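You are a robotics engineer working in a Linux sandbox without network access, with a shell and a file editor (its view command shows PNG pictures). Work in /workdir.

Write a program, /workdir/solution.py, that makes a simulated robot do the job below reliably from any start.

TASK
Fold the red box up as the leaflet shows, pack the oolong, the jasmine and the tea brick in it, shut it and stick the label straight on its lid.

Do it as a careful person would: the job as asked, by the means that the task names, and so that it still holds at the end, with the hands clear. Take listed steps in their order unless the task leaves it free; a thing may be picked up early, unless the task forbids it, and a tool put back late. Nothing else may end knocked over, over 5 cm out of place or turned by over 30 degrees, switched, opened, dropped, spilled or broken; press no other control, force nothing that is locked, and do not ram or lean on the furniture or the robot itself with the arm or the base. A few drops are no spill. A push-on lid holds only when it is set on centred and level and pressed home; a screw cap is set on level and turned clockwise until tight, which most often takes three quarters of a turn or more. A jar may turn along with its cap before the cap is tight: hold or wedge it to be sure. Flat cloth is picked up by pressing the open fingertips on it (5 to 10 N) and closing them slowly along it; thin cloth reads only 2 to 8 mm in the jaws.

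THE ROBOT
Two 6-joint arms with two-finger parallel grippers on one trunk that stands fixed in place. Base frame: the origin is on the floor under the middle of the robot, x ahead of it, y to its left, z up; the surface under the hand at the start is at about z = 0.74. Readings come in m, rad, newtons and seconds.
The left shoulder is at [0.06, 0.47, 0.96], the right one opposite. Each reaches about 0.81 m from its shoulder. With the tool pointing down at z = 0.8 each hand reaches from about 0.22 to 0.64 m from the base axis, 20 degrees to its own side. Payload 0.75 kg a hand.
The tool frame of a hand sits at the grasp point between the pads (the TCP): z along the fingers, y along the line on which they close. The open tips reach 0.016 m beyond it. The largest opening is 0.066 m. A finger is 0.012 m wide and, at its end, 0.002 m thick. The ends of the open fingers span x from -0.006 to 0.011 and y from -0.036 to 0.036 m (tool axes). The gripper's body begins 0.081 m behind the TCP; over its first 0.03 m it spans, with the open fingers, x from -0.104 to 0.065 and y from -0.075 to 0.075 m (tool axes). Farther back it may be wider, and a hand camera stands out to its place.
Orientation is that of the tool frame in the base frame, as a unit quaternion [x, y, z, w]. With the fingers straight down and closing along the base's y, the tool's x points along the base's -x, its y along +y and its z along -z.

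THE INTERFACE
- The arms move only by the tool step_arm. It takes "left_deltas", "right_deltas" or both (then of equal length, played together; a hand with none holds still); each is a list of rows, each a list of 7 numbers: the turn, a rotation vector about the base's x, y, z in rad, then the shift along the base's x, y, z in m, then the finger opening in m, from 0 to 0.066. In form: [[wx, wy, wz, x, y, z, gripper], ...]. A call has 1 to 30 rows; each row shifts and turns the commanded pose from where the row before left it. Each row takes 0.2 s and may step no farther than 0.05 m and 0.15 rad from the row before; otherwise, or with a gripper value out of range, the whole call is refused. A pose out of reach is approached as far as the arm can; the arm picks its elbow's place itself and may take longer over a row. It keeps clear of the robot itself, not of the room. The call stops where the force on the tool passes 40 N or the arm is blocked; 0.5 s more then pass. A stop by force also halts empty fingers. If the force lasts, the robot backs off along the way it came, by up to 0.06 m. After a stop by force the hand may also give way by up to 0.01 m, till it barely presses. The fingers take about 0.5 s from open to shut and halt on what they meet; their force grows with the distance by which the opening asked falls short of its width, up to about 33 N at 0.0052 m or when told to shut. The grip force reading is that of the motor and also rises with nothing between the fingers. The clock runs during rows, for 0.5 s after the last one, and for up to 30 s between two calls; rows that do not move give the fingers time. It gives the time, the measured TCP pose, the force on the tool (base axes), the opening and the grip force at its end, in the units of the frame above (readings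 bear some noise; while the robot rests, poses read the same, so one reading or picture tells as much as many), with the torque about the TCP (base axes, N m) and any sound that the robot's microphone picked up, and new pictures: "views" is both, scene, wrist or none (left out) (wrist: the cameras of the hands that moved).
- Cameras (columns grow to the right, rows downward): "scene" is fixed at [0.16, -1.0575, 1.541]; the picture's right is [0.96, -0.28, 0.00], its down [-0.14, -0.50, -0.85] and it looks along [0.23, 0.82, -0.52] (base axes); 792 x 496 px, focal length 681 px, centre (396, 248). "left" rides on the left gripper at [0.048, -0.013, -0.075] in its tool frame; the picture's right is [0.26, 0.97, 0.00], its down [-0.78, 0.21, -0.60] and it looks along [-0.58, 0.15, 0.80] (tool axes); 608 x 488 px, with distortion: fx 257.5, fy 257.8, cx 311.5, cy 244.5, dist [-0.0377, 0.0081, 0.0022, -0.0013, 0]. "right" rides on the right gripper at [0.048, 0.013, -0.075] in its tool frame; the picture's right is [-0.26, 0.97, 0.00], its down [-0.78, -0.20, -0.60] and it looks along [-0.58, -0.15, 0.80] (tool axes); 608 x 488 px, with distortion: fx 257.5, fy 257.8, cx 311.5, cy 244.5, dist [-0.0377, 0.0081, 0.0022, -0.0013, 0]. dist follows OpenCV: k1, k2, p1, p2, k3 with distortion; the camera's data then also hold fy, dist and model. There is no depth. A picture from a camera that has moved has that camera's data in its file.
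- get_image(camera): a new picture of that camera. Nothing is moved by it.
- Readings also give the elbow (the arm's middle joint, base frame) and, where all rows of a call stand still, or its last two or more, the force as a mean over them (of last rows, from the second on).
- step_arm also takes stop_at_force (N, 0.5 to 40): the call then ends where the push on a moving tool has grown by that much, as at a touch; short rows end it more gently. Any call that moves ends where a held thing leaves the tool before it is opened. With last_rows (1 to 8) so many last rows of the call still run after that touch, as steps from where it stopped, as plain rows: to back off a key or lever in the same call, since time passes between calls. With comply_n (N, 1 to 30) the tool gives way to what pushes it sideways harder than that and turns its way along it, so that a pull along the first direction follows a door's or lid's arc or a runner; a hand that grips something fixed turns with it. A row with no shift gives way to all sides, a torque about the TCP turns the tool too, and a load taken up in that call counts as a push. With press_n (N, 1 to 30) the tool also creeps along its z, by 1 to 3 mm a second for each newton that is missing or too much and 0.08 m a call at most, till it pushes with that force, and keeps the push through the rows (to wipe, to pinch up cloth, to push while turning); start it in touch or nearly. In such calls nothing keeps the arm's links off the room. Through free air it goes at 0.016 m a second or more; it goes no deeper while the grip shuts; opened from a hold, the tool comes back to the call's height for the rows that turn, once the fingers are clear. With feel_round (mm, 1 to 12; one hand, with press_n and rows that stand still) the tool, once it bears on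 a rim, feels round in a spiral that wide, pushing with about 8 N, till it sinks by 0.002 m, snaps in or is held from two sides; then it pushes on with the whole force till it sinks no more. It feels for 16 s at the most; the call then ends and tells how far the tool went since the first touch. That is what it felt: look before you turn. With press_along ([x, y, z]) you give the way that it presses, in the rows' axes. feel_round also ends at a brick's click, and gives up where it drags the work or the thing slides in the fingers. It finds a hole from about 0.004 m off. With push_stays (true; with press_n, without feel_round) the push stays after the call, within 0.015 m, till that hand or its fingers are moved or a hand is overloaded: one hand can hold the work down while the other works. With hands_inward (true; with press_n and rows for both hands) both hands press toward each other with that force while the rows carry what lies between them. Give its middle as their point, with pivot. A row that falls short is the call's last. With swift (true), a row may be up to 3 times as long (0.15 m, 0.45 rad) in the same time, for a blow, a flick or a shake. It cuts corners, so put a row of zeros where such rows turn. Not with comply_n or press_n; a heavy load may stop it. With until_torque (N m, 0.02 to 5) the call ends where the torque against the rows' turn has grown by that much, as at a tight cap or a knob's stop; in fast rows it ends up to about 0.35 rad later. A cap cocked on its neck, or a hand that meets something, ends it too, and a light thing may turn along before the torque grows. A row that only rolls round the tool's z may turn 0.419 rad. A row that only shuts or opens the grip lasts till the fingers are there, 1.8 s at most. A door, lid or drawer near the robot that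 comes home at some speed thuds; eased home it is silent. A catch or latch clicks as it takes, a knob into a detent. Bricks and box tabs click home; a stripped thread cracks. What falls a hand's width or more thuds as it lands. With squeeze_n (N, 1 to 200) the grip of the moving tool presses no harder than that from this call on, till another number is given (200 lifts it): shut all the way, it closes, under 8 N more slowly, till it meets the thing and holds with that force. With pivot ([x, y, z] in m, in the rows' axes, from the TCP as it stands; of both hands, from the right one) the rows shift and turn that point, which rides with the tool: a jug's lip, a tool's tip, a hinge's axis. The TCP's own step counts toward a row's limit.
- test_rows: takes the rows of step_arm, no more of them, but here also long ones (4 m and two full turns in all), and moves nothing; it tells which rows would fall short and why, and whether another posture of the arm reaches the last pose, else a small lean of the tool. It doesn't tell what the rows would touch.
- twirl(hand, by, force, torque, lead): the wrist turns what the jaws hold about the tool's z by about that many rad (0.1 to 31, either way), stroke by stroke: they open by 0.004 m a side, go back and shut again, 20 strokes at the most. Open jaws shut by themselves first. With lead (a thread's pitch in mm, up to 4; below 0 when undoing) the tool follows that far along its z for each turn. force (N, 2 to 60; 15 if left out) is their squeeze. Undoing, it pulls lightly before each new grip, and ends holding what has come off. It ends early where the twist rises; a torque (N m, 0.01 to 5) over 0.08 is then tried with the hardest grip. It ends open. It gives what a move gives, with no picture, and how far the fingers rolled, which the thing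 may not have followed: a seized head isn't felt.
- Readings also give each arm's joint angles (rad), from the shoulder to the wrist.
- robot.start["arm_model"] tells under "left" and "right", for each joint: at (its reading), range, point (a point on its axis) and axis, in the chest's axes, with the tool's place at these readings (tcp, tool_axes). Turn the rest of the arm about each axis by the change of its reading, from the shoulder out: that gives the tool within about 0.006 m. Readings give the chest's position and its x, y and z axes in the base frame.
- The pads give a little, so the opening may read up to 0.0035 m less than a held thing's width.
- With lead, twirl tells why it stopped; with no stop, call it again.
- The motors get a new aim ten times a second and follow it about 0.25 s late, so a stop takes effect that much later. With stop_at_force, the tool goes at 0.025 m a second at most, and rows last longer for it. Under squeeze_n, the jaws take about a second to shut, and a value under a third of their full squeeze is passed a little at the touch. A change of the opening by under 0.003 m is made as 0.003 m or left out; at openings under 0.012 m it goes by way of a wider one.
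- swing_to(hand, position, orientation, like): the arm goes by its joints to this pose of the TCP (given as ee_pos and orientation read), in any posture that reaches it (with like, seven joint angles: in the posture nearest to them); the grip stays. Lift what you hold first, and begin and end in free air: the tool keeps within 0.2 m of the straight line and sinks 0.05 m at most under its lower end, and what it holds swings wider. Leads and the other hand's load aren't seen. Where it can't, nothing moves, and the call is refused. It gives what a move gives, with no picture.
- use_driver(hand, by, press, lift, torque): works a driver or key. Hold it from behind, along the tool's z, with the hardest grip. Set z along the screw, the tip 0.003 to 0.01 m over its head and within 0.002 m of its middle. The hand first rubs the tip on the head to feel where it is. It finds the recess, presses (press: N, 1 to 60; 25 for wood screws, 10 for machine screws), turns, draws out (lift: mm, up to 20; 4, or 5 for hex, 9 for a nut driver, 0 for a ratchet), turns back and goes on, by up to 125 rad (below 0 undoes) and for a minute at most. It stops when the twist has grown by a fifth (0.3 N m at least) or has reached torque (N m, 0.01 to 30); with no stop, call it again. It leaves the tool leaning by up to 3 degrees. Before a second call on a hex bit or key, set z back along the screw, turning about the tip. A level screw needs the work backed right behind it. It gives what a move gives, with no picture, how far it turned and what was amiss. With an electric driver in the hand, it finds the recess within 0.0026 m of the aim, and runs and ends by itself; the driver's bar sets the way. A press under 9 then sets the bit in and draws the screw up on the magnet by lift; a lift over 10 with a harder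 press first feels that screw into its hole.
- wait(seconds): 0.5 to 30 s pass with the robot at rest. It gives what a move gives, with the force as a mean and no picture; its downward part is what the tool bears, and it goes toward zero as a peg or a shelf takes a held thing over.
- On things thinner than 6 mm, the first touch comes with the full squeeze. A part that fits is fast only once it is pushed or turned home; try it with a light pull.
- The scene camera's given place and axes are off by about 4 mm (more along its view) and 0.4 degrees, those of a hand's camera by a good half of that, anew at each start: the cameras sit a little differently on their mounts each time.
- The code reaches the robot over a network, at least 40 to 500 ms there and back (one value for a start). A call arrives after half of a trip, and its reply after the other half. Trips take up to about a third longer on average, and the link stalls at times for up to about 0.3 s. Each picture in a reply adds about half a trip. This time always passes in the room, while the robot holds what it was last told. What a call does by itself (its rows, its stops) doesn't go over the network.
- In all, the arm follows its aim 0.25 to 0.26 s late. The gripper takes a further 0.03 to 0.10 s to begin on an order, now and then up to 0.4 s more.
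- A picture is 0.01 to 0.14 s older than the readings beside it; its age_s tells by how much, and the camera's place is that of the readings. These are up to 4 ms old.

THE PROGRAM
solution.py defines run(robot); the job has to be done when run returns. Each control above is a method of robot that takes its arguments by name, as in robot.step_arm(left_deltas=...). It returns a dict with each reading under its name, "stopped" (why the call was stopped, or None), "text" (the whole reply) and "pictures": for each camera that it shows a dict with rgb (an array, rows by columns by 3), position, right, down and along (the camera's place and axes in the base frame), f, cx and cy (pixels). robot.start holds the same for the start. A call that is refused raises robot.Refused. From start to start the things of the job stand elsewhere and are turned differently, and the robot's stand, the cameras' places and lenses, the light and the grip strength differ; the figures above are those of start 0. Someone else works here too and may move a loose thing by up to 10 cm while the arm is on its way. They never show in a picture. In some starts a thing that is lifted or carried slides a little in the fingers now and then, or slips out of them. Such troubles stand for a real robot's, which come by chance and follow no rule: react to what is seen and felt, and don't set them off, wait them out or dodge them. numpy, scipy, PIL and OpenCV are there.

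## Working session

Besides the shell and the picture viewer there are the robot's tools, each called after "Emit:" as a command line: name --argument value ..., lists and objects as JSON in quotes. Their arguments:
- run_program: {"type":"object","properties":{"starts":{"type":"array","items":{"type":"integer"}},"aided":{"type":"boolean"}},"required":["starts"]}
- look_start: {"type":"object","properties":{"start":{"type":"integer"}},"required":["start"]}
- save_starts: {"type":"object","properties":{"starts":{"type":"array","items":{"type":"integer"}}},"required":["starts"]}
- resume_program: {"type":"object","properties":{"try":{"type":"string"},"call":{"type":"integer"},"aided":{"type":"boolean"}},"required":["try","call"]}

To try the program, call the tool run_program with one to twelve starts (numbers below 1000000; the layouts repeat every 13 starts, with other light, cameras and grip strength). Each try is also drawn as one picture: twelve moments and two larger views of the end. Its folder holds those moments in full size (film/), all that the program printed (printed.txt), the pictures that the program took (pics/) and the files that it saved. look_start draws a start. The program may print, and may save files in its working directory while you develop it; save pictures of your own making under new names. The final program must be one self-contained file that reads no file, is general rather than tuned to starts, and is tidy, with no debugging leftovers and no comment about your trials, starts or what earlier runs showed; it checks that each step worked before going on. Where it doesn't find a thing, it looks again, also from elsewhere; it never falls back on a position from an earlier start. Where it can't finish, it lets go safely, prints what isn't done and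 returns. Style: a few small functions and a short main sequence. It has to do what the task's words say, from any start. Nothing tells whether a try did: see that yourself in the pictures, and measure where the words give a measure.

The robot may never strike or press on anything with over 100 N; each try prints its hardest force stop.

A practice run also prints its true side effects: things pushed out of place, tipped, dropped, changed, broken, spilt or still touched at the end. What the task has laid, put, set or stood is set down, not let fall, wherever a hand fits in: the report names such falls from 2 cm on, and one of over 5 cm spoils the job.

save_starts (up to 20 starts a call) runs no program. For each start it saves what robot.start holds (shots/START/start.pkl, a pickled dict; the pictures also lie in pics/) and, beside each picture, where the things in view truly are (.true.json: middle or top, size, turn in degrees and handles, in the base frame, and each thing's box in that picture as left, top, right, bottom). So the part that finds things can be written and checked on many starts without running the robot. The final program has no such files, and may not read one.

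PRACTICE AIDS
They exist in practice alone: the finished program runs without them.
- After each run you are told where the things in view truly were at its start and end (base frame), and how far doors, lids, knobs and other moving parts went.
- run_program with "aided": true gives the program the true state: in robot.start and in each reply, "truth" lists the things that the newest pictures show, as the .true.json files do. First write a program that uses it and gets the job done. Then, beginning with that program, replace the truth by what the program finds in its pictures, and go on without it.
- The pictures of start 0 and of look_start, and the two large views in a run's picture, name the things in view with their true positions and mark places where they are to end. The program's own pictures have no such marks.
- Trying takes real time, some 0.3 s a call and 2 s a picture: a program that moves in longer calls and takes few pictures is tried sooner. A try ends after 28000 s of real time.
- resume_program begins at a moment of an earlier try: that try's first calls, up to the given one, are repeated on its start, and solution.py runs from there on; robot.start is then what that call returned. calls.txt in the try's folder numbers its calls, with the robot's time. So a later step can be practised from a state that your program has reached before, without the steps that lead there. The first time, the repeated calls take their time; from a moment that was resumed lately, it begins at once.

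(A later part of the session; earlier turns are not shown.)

```bash
cd /workdir && cat job.py chk.py mk.sh mont.py an7.py e.py
```

```text
def rest_pose(a): return a.pose((215,-70,150),(.45,-.25,1),(1,-.3,0),OPEN)
def rest(g,*arms): g.move({a:rest_pose(a) for a in arms},step=.045,turn=.14,joint=True)
def go(g,a,pose): g.move({a:pose},step=.045,turn=.14,joint=True)
def backed(pose,d): return (pose[0]-pose[1][:,2]*d,*pose[1:3])
def raised(pose,d): return (pose[0]+UP*d,*pose[1:3])
def report(g,tag,fs,free):
    t=true_box(g.truth); A=true_angles(g.truth)
    print('  ',tag,[f and (f['n'],round(f['rms'],1)) for f in fs],*[f"{k}={g.ang.get(k,0):.0f}/{A.get(k,np.nan):.0f}" for k in free],t is not None and (g.x[36:]-t)*1000)
def see(g,*arms,**free):
    fs=[]
    for a in arms:
        v=g.look(a); f=g.track(v,free); fs.append(f)
        if f: cv2.imwrite(f'o{g.robot.n:03d}.png',overlay(v,f['A'],f['o'],f['ang']))
    if any(not f or f['n']<40 or f['rms']>1.25 for f in fs): report(g,'see',fs,free)
def locate(g,*arms,**free):
    views=[]; T=[]
    for a in arms: views.append(g.look(a)); T+=g.truth or []
    g.truth=T
    score,box,ang=g.search(views,g.x[36:],free,.016)
    g.x[36:]=box; g.ang.update(ang); g.loosen(.004,.03); fs=[]
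    for v in views:
        f=g.track(v,{n:4 for n in free}); fs.append(f)
        if f: cv2.imwrite(f'o{g.robot.n:03d}{v.arm.name[0] if v.arm else "s"}.png',overlay(v,f['A'],f['o'],f['ang']))
    report(g,f'locate {score:.2f}',fs,free)
def lever_up(g,arms,name,edge,span,out,cam,skew,angle):
    """Pin the card with one finger and roll the panel up by its edge with the other."""
    heel=np.array(edge)-np.array(out[:2])*span; start=g.ang.get(name,0); flat=start<5
    roll={a:-3.5 if flat else 0. for a in arms}
    def pose(turn,width,**k): return {a:crease_pose(a,heel,out,cam,skew,roll[a]+turn,width,**k) for a in arms}
    def path(way,**k): return g.move({a:[w[a] for w in way] for a in arms},**k)
    wide=span+4; tight=(span-8)/1000
    g.move(pose(0,wide,lift=60),step=.045,turn=.14,joint=True); locate(g,*arms,**{name:3})
    g.move(pose(0,wide,lift=22),step=.015); see(g,*arms)
    g.move(pose(0,wide,lift=8),step=.004)
    for a in arms: g.settle(a)
    g.move(pose(0,wide,lift=1,push=11),free=False)
    for _ in range(9 if flat else 0):
        T=[a.torque@np.cross(UP,a.dir(*out)) for a in arms]
        outer=[a for a,t in zip(arms,T) if t<.25]
        if not outer: break
        for a in outer: roll[a]+=.6
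        g.move(pose(0,wide,lift=1,push=11),free=False)
    path([pose(k,span,lift=1,push=11,grip=tight) for k in (0,0,0,0,0,.5,1,2,4)],free=False,squeeze_n=6); w=np.array([a.width for a in arms])*1000
    path([pose(angle,span-3,lift=1,push=11,grip=tight)],free=False,turn=.06,squeeze_n=7,hold=3)
    print('  width',span,list(roll.values()),w,np.array([a.width for a in arms])*1000,[a.force for a in arms])
    path([pose(angle/2,span-2,lift=1,push=8,grip=tight)],free=False,turn=.1)
    path([pose(angle/2,wide,lift=2),pose(angle/2,wide,lift=6),pose(angle/2,wide,lift=30)],free=False,step=.012,squeeze_n=200)
    g.move(pose(0,wide,lift=60),step=.02,turn=.14)
    g.ang[name]=start+angle/2-3; locate(g,*arms,**{name:10})
def over(g,a,pose,then=()):
    """Bring the hand above a pose, in a posture from which it can go on to the given ones."""
    p=a.posture([pose,*then]); go(g,a,(p[0]+UP*.05,*p[1:]))
def hold(g,a,u,v,lean):
    go(g,a,hold_pose(a,u,v,lean,80)); g.move({a:hold_pose(a,u,v,lean,8)},step=.015); g.move({a:hold_pose(a,u,v,lean,0,11)},free=False)
def let_go(g,a):
    p,R=a.tip(a.aim); g.move({a:[(p+UP*.002,R),(p+UP*.08,R)]},free=False,step=.02)
def truth(g,tag,*cams):
    A={}; b=None
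    for c in cams or g.arms:
        v=g.look(c); A.update(true_angles(g.truth)); b=([(t['centre'],t['yaw'],t['tilt']) for t in g.truth if t['name']=='red box'] or [b])[0]
        cv2.imwrite(f's{_N[0]:02d}_{tag}.png',v.rgb[...,::-1]); _N[0]+=1
    print(f'[{_N[0]-1}]',tag,*[f'{k}={x:.0f}' for k,x in sorted(A.items()) if abs(x)>1.5],b,*[f'{a.name[0]}{g.local(a.tip()[0]).round().astype(int)}e{(a.error()@g.box()[0]*1000).round().astype(int)}' for a in g.arms if a.tip()[0][2]<0.86]); return A
OVER=((56,12),(75,5),(90,0),(105,-8),(120,-18),(133,-26),(146,-30))
def fold_wall(g,a,v,helper):
    name,ear=('back','bearR') if v>0 else ('front','fearR')
    def low(*k,**o): return ear_pose(a,v,*k,slant=18,**o)
    def high(*k,**o): return ear_pose(a,v,*k,slant=40,point=(110,76),**o)
    hold(g,helper,-20,18*v,(-27,34,27))
    over(g,a,low(0,44,.044,50),[low(w,40,0) for w in (0,30,64)]); g.move({a:low(0,44,.044,50)}); see(g,a,**{ear:4})
    g.move({a:low(0,44,.044,20)},step=.012); see(g,a,**{ear:4})
    g.move({a:low(0,44,.044,2)},step=.008)
    g.move({a:low(0,44,0)},free=False,hold=2,squeeze_n=200); print('  width',a.width)
    g.move({a:[low(w,44-w/8,0) for w in (16,32,48,64,48,34)]},free=False,turn=.08)
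    g.move({a:low(34,38,.036)},free=False,hold=1); g.move({a:low(34,38,.036,50)},step=.015)
    g.ang[name]=28; g.ang[ear]=21
    g.move({a:raised(low(34,38,.036,50),.05)})
    over(g,a,high(56,12,.05,50),[high(*w,0) for w in OVER]); g.move({a:high(56,12,.05,50)}); locate(g,a,**{name:8,ear:5})
    g.move({a:high(56,12,.05)},step=.012); g.move({a:high(56,12,0)},free=False,hold=2,squeeze_n=200); print('  width',a.width)
    let_go(g,helper); rest(g,helper)
    g.move({a:[high(*w,0,push=(0,0,-4)) for w in OVER[1:]]},free=False,turn=.09); truth(g,'over',helper)
    g.move({a:[high(*w,0) for w in OVER[:1:-1]]+[high(86,0,0)]},free=False,turn=.12)
    g.move({a:high(86,0,.03)},free=False,hold=1); g.move({a:high(86,0,.03,60)},step=.015)
    g.ang[name]=82; g.ang[ear]=-5; rest(g,a); locate(g,*g.arms,**{name:8,ear:6})
def finger(a,xy,z,push=(0,0,0)):
    return np.array([*xy[:2],TABLE+z]),frame([.15,-.45*a.side,-1],[0,a.side,0]),.004,np.array(push,float)
def drag(g,points,goal):
    """Press a fingertip of each hand on the card and move it to goal."""
    b0=g.x[36:].copy(); pivot=np.array([0,.04,0]); d=np.array(goal)-b0
    def spot(p,f):
        c0,c1=(np.r_[b[:2],0]+rz(b[2])@pivot for b in (b0,goal))
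        return c0+f*(c1-c0)+rz(b0[2]+f*d[2])@(np.r_[p,0]/1000-pivot)
    press=dict(free=False,press_n=3,press_along=[0,0,-1])
    g.move({a:finger(a,spot(p,0),.07) for a,p in points.items()},joint=True,step=.045,turn=.14)
    g.move({a:finger(a,spot(p,0),.011) for a,p in points.items()},step=.015)
    g.move({a:finger(a,spot(p,0),.007) for a,p in points.items()},hold=3,**press)
    n=int(max(np.linalg.norm(spot(p,1)-spot(p,0)) for p in points.values())/.012)+1
    def pull(p,f): return 2*unit(spot(p,f)-spot(p,f-.02))
    g.move({a:[finger(a,spot(p,f),.007,pull(p,f)) for f in np.arange(1,n+1)/n] for a,p in points.items()},step=.02,**press)
    print('  lag',*[a.error()*1000 for a in points])
    g.move({a:finger(a,a.tip()[0],.04) for a in points},free=False,step=.012)
    g.call(**{a.name+'_deltas':[[0,0,0,0,0,.01,.004]]*3 for a in points},stop_at_force=.5); print(g.reply['stopped'])
    g.x[36:]=goal; g.move({a:raised(a.tip(),.05) for a in points}); print('  err',*[a.error()*1000 for a in points])
    rest(g,*g.arms); locate(g,*g.arms)
def fold_ear(g,a,v):
    name=('bear' if v>0 else 'fear')+a.name[0].upper()
    def pose(e,lift=0,**k):
        f=np.clip(e/143,0,1); lean=(-13-12*f,45,125-35*f) if v>0 else (-40+45*f,38,88)
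        return a.pose(np.add(ear_point(v,e,**k),[0,0,lift]),*att(*lean),0.)
    start=backed(pose(-12,clear=12),.05); arc=[pose(e) for e in (0,20,40,60,80,100,120,135,146)]
    over(g,a,start,arc); g.move({a:start}); see(g,a)
    g.move({a:pose(-12,clear=12)},step=.012)
    g.move({a:arc},free=False,step=.008,hold=1); truth(g,name,a)
    g.move({a:[pose(120),pose(100),pose(80),pose(70),backed(pose(70),.06)]},free=False,step=.015); g.ang[name]=82; truth(g,name,a)
exec(open('core.py').read()); exec(open('vis.py').read())
def _hull(a,b,n=14):
    a,b=np.array(a,float),np.array(b,float); P=[]
    for f in np.linspace(0,1,n):
        z,x0,x1,y0,y1=a+f*(b-a)
        for s in np.linspace(0,1,max(3,int((x1-x0)/5))): P+=[(x0+s*(x1-x0),y0,z),(x0+s*(x1-x0),y1,z)]
        for s in np.linspace(0,1,max(3,int((y1-y0)/5))): P+=[(x0,y0+s*(y1-y0),z),(x1,y0+s*(y1-y0),z)]
    return np.array(P)
def hand(side,w):
    h=w*500; H={}
    f=np.r_[_hull((4,-5,11,0.5,7),(-9,-10,13.5,1,13.6),4),_hull((-9,-10,13.5,1,13.6),(-78,-20,20,5,36))]
    H['f+']=f+[0,h,0]; H['f-']=(f+[0,h,0])*[1,-1,1]
    H['rail']=_hull((-81,-22,22,-75,75),(-105,-22,22,-75,75),6)
    H['motor']=_hull((-105,-28,28,-32,32),(-230,-28,28,-32,32))
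    H['d405']=np.r_[_hull((-84,-104,-58,-22,22),(-128,-104,-58,-22,22),8),_hull((-105,-60,-22,-22,22),(-135,-60,-22,-22,22),6)]
    H['cam']=_hull((-70,38,65,-13*side-14,-13*side+14),(-98,38,65,-13*side-14,-13*side+14),6)
    return H
def plate_dist(P,poly):
    A=np.array(poly,float); B=np.roll(A,-1,0); D=B-A; q=P[:,None,:2]-A
    t=np.clip((q*D).sum(2)/np.maximum((D*D).sum(1),1e-9),0,1); d=np.linalg.norm(q-t[...,None]*D,axis=2).min(1)
    y=P[:,1:2]; cr=((A[:,1]>y)!=(B[:,1]>y))&(P[:,:1]<A[:,0]+(y-A[:,1])*D[:,0]/np.where(D[:,1]==0,1e-9,D[:,1]))
    return np.hypot(np.where(cr.sum(1)%2==1,0,d),P[:,2])-1.3
def world(side,p,R,w): return {k:(p-R@TIP)+v/1000@R.T for k,v in hand(side,w).items()}
def clear(g,side,p,R,w,ang,skip=()):
    T=panel_poses(ang); Rb,tb=g.box(); out=[]
    for k,W in world(side,p,R,w).items():
        out.append(((W[:,2].min()-TABLE)*1000,k,'table'))
        out.append((np.maximum(W[:,0]-.17,W[:,2]-.84).min()*1000,k,'platform'))
        B=(W-tb)@Rb
        for n,(Rp,tp) in T.items():
            if n in skip or (Rp[2,2]>.999 and abs(tp[2])<1e-4): continue
            out.append((plate_dist((B-tp)@Rp*1000,PANELS[n][3]).min(),k,n))
    return sorted(out)
class Fake:
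    start={s+k:v for s in('left','right') for k,v in(('_joint angles',[.9,.2,0,1.3,0,1.6,.9]),('_gripper_width',.066),('_wrist_force',[0,0,0]))}
def rig(cx=.38):
    g=Rig(Fake); g.x[36:]=[cx,0,-np.pi/2]; return g
def show(g,a,pose,ang,tag='',n=4,skip=()):
    p,R=pose[:2]; w=pose[2] if len(pose)>2 and pose[2] is not None else 0
    q=a.solve(p,R)
    if q is not None: a.aim=q
    c=clear(g,a.side,p,R,w,ang,skip)
    print(tag,'NO IK' if q is None else np.degrees(q).round().astype(int),'; '.join(f'{k}/{m} {d:.0f}' for d,k,m in c[:n] if d<30))
from scipy.spatial import cKDTree
def gap(A,B):
    W=[world(s,p[0],p[1],p[2] or 0) for s,p in ((1,A),(-1,B))]
    return cKDTree(np.vstack(list(W[0].values()))).query(np.vstack(list(W[1].values())))[0].min()*1000
def margin(g,a,pose,ang,skip=(),other=None,fing=8):
    q=a.solve(*pose[:2])
    if q is None: return -50
    m=min((np.degrees(q[2])-45),np.degrees(min((q-LO)[[1,4]].min(),(HI-q)[[1,2,4]].min()))*2)
    c=clear(g,a.side,pose[0],pose[1],pose[2] or 0,ang)
    m=min(m,min(d+(fing if k[0]=='f' else 0) for d,k,n in c if not(k[0]=='f' and n in skip)))
    if other is not None: m=min(m,gap(other,pose) if a.side<0 else gap(pose,other))
    return m
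def optimise(fun,x0,sd,n=250,seed=0):
    r=np.random.default_rng(seed); x=np.array(x0,float); b=fun(x); sd=np.array(sd,float)
    for k in range(n):
        y=x+sd*r.normal(size=len(x))*(1-.85*k/n)*(r.random(len(x))<.6); c=fun(y)
        if c>b: x,b=y,c
    return b,x.round()
# mk.sh X.py [checkpoint.pkl]
cat core.py vis.py dev.py geo.py job.py > solution.py
python3 -c "
import sys,pickle
f=sys.argv[1] if len(sys.argv)>1 else None
print('RESUME='+(repr(open(f,'rb').read()) if f else 'None'))
if f: print('resume at call',pickle.load(open(f,'rb'))['n'],file=sys.stderr)" $2 >> solution.py
cat $1 >> solution.py
import cv2,sys,numpy as np
def mont(files,out,cols=3,scale=1.0,labels=None):
    ims=[cv2.imread(f) if isinstance(f,str) else f for f in files]
    ims=[cv2.resize(i,None,fx=scale,fy=scale,interpolation=cv2.INTER_AREA if scale<1 else cv2.INTER_CUBIC) for i in ims]
    h=max(i.shape[0] for i in ims); w=max(i.shape[1] for i in ims)
    rows=(len(ims)+cols-1)//cols
    M=np.zeros((rows*h,cols*w,3),np.uint8)
    for k,i in enumerate(ims):
        M[k//cols*h:k//cols*h+i.shape[0],k%cols*w:k%cols*w+i.shape[1]]=i
        t=labels[k] if labels else (files[k][-22:] if isinstance(files[k],str) else str(k))
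        cv2.putText(M,t,(k%cols*w+4,k//cols*h+14),0,0.45,(0,255,255),1)
    cv2.imwrite(out,M)
if __name__=='__main__':
    mont(sys.argv[4:],sys.argv[1],int(sys.argv[2]),float(sys.argv[3]))
import pickle,json,glob,numpy as np,cv2
exec(open('core.py').read()); exec(open('vis.py').read())
ims=[]
for k in range(13):
    T={}
    for f in glob.glob(f'shots/{k}/pics/*.true.json'):
        d=json.load(open(f)); 
        for t in (d['things'] if isinstance(d,dict) else d): T[t['name']]=t
    if k==0: print(T['label'],T['oolong'])
    print(k,*[f"{n[:3]} {np.round(np.array(T[n].get('centre',T[n].get('middle')))[:2]*1000).astype(int)} {T[n].get('yaw',0):.0f}" for n in ('label','oolong','jasmine','tea brick') if n in T])
    st=pickle.load(open(f'shots/{k}/start.pkl','rb')); v=View(st['pictures']['scene'])
    X,Y=np.meshgrid(np.arange(.95,.1,-.003),np.arange(.5,-.55,-.003),indexing='ij')
    im=sample(v.rgb,v.project(np.stack([X,Y,X*0+.74],-1)))[...,::-1].copy()
    for x in np.arange(.2,.91,.1): cv2.line(im,(0,int((.95-x)/.003)),(12,int((.95-x)/.003)),(255,255,0))
    for x in np.arange(.2,.91,.1):
        for y in np.arange(-.5,.5,.1): cv2.circle(im,(int((.5-y)/.003),int((.95-x)/.003)),1,(255,255,0) if abs(y)>.01 and abs(x-.6)>.01 else (0,255,255),-1)
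    ims.append(im)
from mont import mont
mont(ims[:12],'v/a.png',4,1.)
def run(robot):
    g=begin(robot); L,R=g.arms; a=R
    def low(e,grip,away=0): return ear_pose(a,1,0,e,grip,away,slant=10)
    def tr():
        g.look(R); return true_angles(g.truth).get('bearR',np.nan)
    hold(g,L,40,0,(-20,15,20))
    go(g,a,low(44,.05,50)); see(g,a,bearR=4); g.move({a:low(44,.05,20)},step=.012); see(g,a,bearR=4); g.move({a:low(44,.05,2)},step=.01); r=44
    def cycle(top,wait,rel):
        nonlocal r
        g.move({a:low(r,0)},free=False,hold=2,squeeze_n=200); g.move({a:[low(k,0) for k in np.linspace(r,top,4)]},free=False,turn=.14)
        if wait: g.robot.wait(seconds=wait)
        t=tr(); g.move({a:[low(k,0) for k in np.linspace(top,rel,3)]},free=False,turn=.14); t2=tr(); g.move({a:low(rel,.06)},free=False,hold=2); r=tr(); print(top,wait,rel,':',t,t2,'->',r); assert r>20; r=max(r,44)
        g.move({a:low(r,.06)},free=False)
    for top,wait in ((90,0),(90,0),(90,0),(90,5),(90,25),(90,25)): cycle(top,wait,72)
    g.robot.wait(seconds=30); print('after 30',tr())
    r0=r
    for d in (5,12): cycle(r0-d,0,r0-d)
    cycle(90,0,72); cycle(90,0,72)
```

View /workdir/start0/pics/000_scene.png

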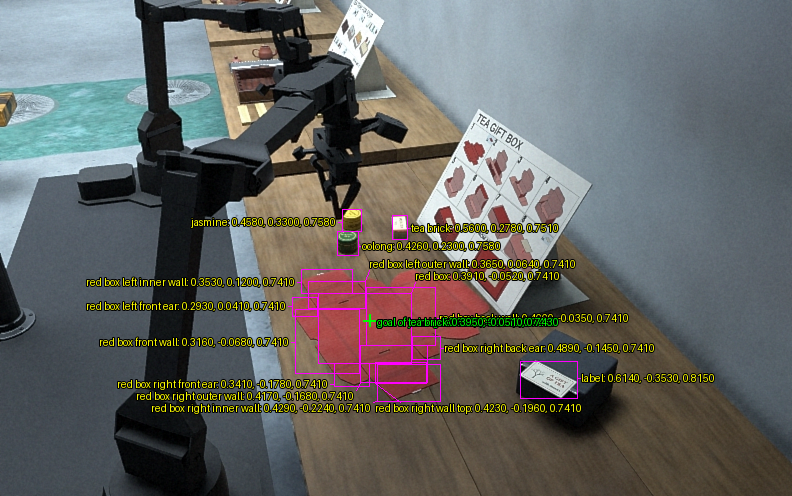

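```bash
cd /workdir && python3 an7.py | cut -c1-600; ls runs | tail -5; ls runs/023_start7; cat shots/7/pics/*scene.true.json | head -c 3500
```

```text
{'name': 'label', 'centre': [0.614, -0.353, 0.815], 'size': [0.074, 0.046, 0.0], 'yaw': -59.0, 'tilt': 0, 'foot_top_z': [0.815, 0.816]} {'name': 'oolong', 'centre': [0.426, 0.23, 0.758], 'size': [0.046, 0.046, 0.036], 'yaw': -20.0, 'tilt': 0, 'foot_top_z': [0.74, 0.776], 'box': [322, 170, 353, 205]}
0 lab [ 614 -353] -59 ool [426 230] -20 jas [458 330] -70 tea [560 278] -103
1 lab [ 410 -326] -105 ool [570 262] 23 jas [295 227] -103 tea [479 314] -87
2 lab [ 549 -314] -105 ool [266 235] 122 jas [618 382] 112 tea [508 286] 75
3 lab [ 460 -384] -61 ool [264 317] 71 jas [382 312] 47 tea [524 263] 8
4 lab [ 486 -348] -104 ool [645 185] -96 jas [603 337] -38 tea [442 259] 72
5 lab [ 411 -364] -83 ool [499 287] -98 jas [470 379] -46 tea [354 270] 40
6 lab [ 545 -382] -57 ool [626 215] -151 jas [415 274] -95 tea [704 207] -73
7 lab [ 579 -317] -82 ool [382 275] -54 jas [301 354] 36 tea [540 345] 130
8 lab [ 375 -329] -101 ool [508 218] 58 jas [321 251] -99 tea [600 332] -95
9 lab [ 458 -344] -102 ool [596 235] 51 jas [428 216] -179 tea [387 296] -46
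10 lab [ 469 -386] -66 ool [376 299] -39 jas [383 223] -168 tea [476 272] -153
11 lab [ 585 -353] -51 ool [306 324] 20 jas [475 331] 146 tea [558 226] -18
12 lab [ 432 -377] -62 ool [260 246] -57 jas [515 357] -169 tea [478 233] 32
027_start7
028_start7
029_start7
030_start7
031_start7
calls.txt
ck_grip.pkl
film
film.png
o097.png
pics
printed.txt
s00_flat.png
s01_rest.png
solution.py
{"time_s": 0.0, "things": [{"name": "red box", "centre": [0.358, -0.025, 0.741], "size": [0.186, 0.103, 0.003], "yaw": -88.0, "tilt": 0, "foot_top_z": [0.74, 0.743], "box": [330, 318, 393, 390]}, {"name": "oolong", "centre": [0.382, 0.275, 0.758], "size": [0.046, 0.046, 0.036], "yaw": -54.0, "tilt": 0, "foot_top_z": [0.74, 0.776], "box": [285, 250, 308, 276]}, {"name": "red box inside", "top": [0.362, -0.025, 0.743], "size": [0.142, 0.076], "yaw": -88.0}, {"name": "jasmine", "centre": [0.301, 0.354, 0.758], "size": [0.046, 0.046, 0.036], "yaw": 36.0, "tilt": 0, "foot_top_z": [0.74, 0.776], "box": [232, 249, 256, 275]}, {"name": "tea brick", "centre": [0.54, 0.345, 0.751], "size": [0.076, 0.032, 0.022], "yaw": 130.0, "tilt": 0, "foot_top_z": [0.74, 0.762], "box": [316, 204, 351, 223]}, {"name": "label", "centre": [0.579, -0.317, 0.815], "size": [0.074, 0.046, 0.0], "yaw": -82.0, "tilt": 0, "foot_top_z": [0.815, 0.816], "box": [559, 349, 608, 388]}, {"name": "red box front wall", "centre": [0.281, -0.029, 0.741], "moves": "turns", "axis": [-0.04, 1.0, 0.0], "pivot": [0.306, -0.027, 0.741], "now": 0.0, "shut_open": [90.0, 0.0], "box": [311, 349, 385, 426]}, {"name": "red box right outer wall", "centre": [0.363, -0.144, 0.741], "moves": "turns", "axis": [-1.0, -0.04, 0.0], "pivot": [0.362, -0.119, 0.741], "now": -0.0, "shut_open": [90.0, 0.0]}, {"name": "red box right front ear", "centre": [0.287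, -0.141, 0.741], "handles": [[0.292, -0.158, 0.741]], "moves": "turns", "axis": [-1.0, -0.04, 0.0], "pivot": [0.284, -0.118, 0.741], "now": -0.0, "shut_open": [90.0, 0.0], "box": [378, 418, 388, 433]}, {"name": "red box back wall", "centre": [0.435, -0.022, 0.741], "moves": "turns", "axis": [0.04, -1.0, 0.0], "pivot": [0.409, -0.023, 0.741], "now": -0.0, "shut_open": [90.0, 0.0], "box": [370, 305, 397, 338]}, {"name": "red box right wall top", "centre": [0.364, -0.173, 0.741], "moves": "turns", "axis": [-1.0, -0.04, 0.0], "pivot": [0.364, -0.17, 0.741], "now": -0.0, "shut_open": [90.0, 0.0]}, {"name": "red box right back ear", "centre": [0.438, -0.134, 0.741], "handles": [[0.435, -0.152, 0.741]], "moves": "turns", "axis": [-1.0, -0.04, 0.0], "pivot": [0.439, -0.112, 0.741], "now": 0.0, "shut_open": [90.0, 0.0]}, {"name": "red box right inner wall", "centre": [0.365, -0.201, 0.741], "handles": [[0.366, -0.218, 0.741]], "moves": "turns", "axis": [-1.0, -0.04, 0.0], "pivot": [0.364, -0.176, 0.741], "now": 0.0, "shut_open": [90.0, 0.0]}, {"name": "red box left outer wall", "centre": [0.353, 0.094, 0.741], "moves": "turns", "axis": [1.0, 0.04, 0.0], "pivot": [0.354, 0.068, 0.741], "now": -0.0, "shut_open": [90.0, 0.0], "box": [312, 303, 368, 348]}, {"name": "red box left front ear", "centre": [0.278, 0.084, 0.741], "handles": [[0.281, 0.101, 0.741]], "moves": "turns", "axis": [1.0, 0.04, 0.0], "pivot": [0.276, 0.061, 0.741], "now": -0.0, "shut_open": [90.0, 0.0], "box": [303, 337, 330, 364]}, {"name": "red box lid", "centre": [0.51, -0.019, 0.741], "moves": "turns", "axis": [0.04, -1.0, 0.0], "pivot": [0.46, -0.021, 0.741], "now": -0.0, "shut_open": [90.0, 0.0], "box": [390, 283, 483, 347]}]}
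```

View /workdir/v/a.png

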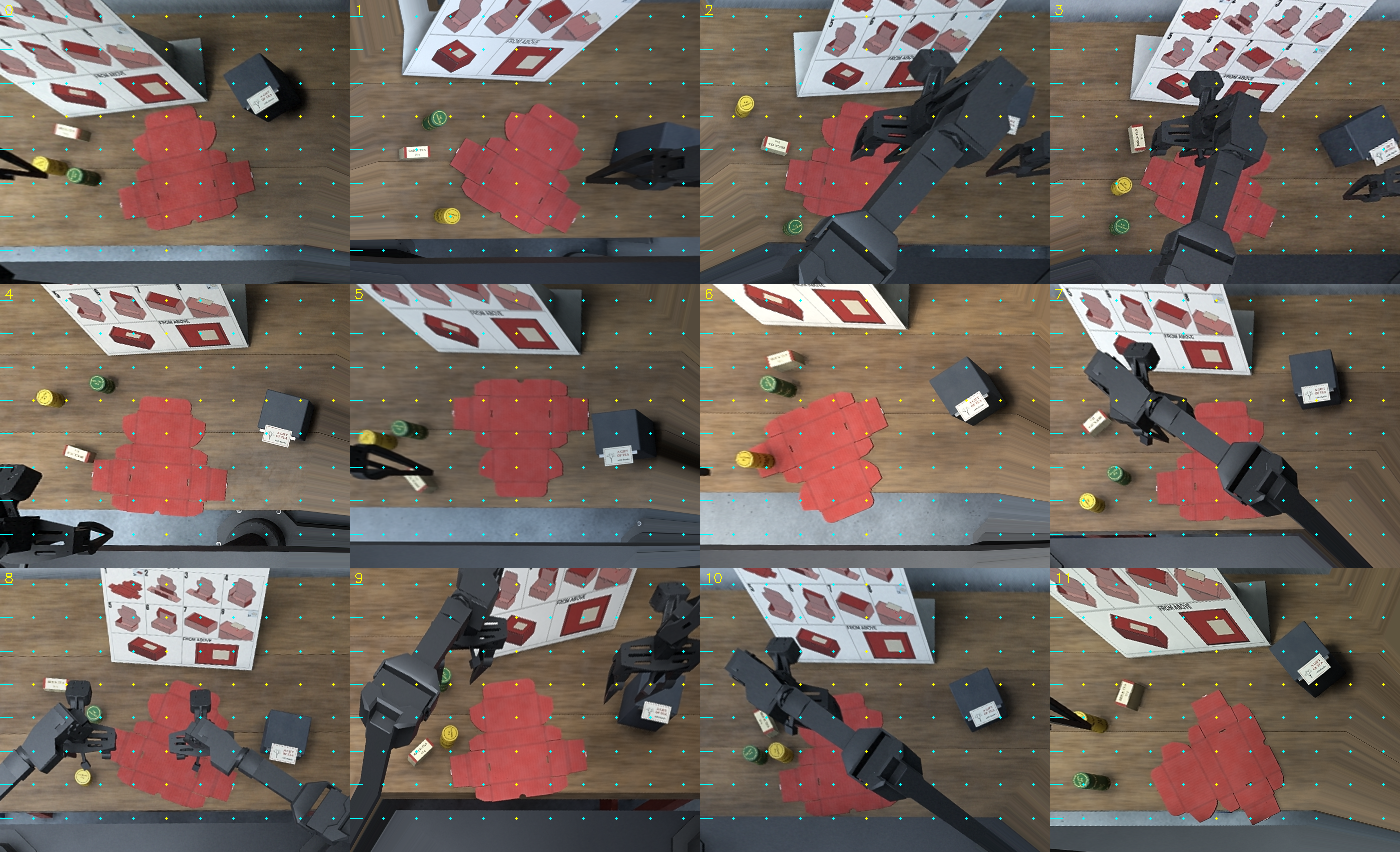

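```bash
cd /workdir && ls v pics | head -40; grep -h -o '"name": "[^"]*", "centre": \[[^]]*\], "handles": \[\[[^]]*\]\]' shots/*/pics/*scene.true.json | cut -d'"' -f4 | sort | uniq -c
```

```text
pics:

v:
a.png
b.png
r1.png
r11.png
scenes.png
      7 red box left back ear
      8 red box left front ear
      9 red box left inner wall
      5 red box left lid wing
      9 red box right back ear
     10 red box right front ear
     11 red box right inner wall
      4 red box right lid wing
      4 red box tuck flap
```

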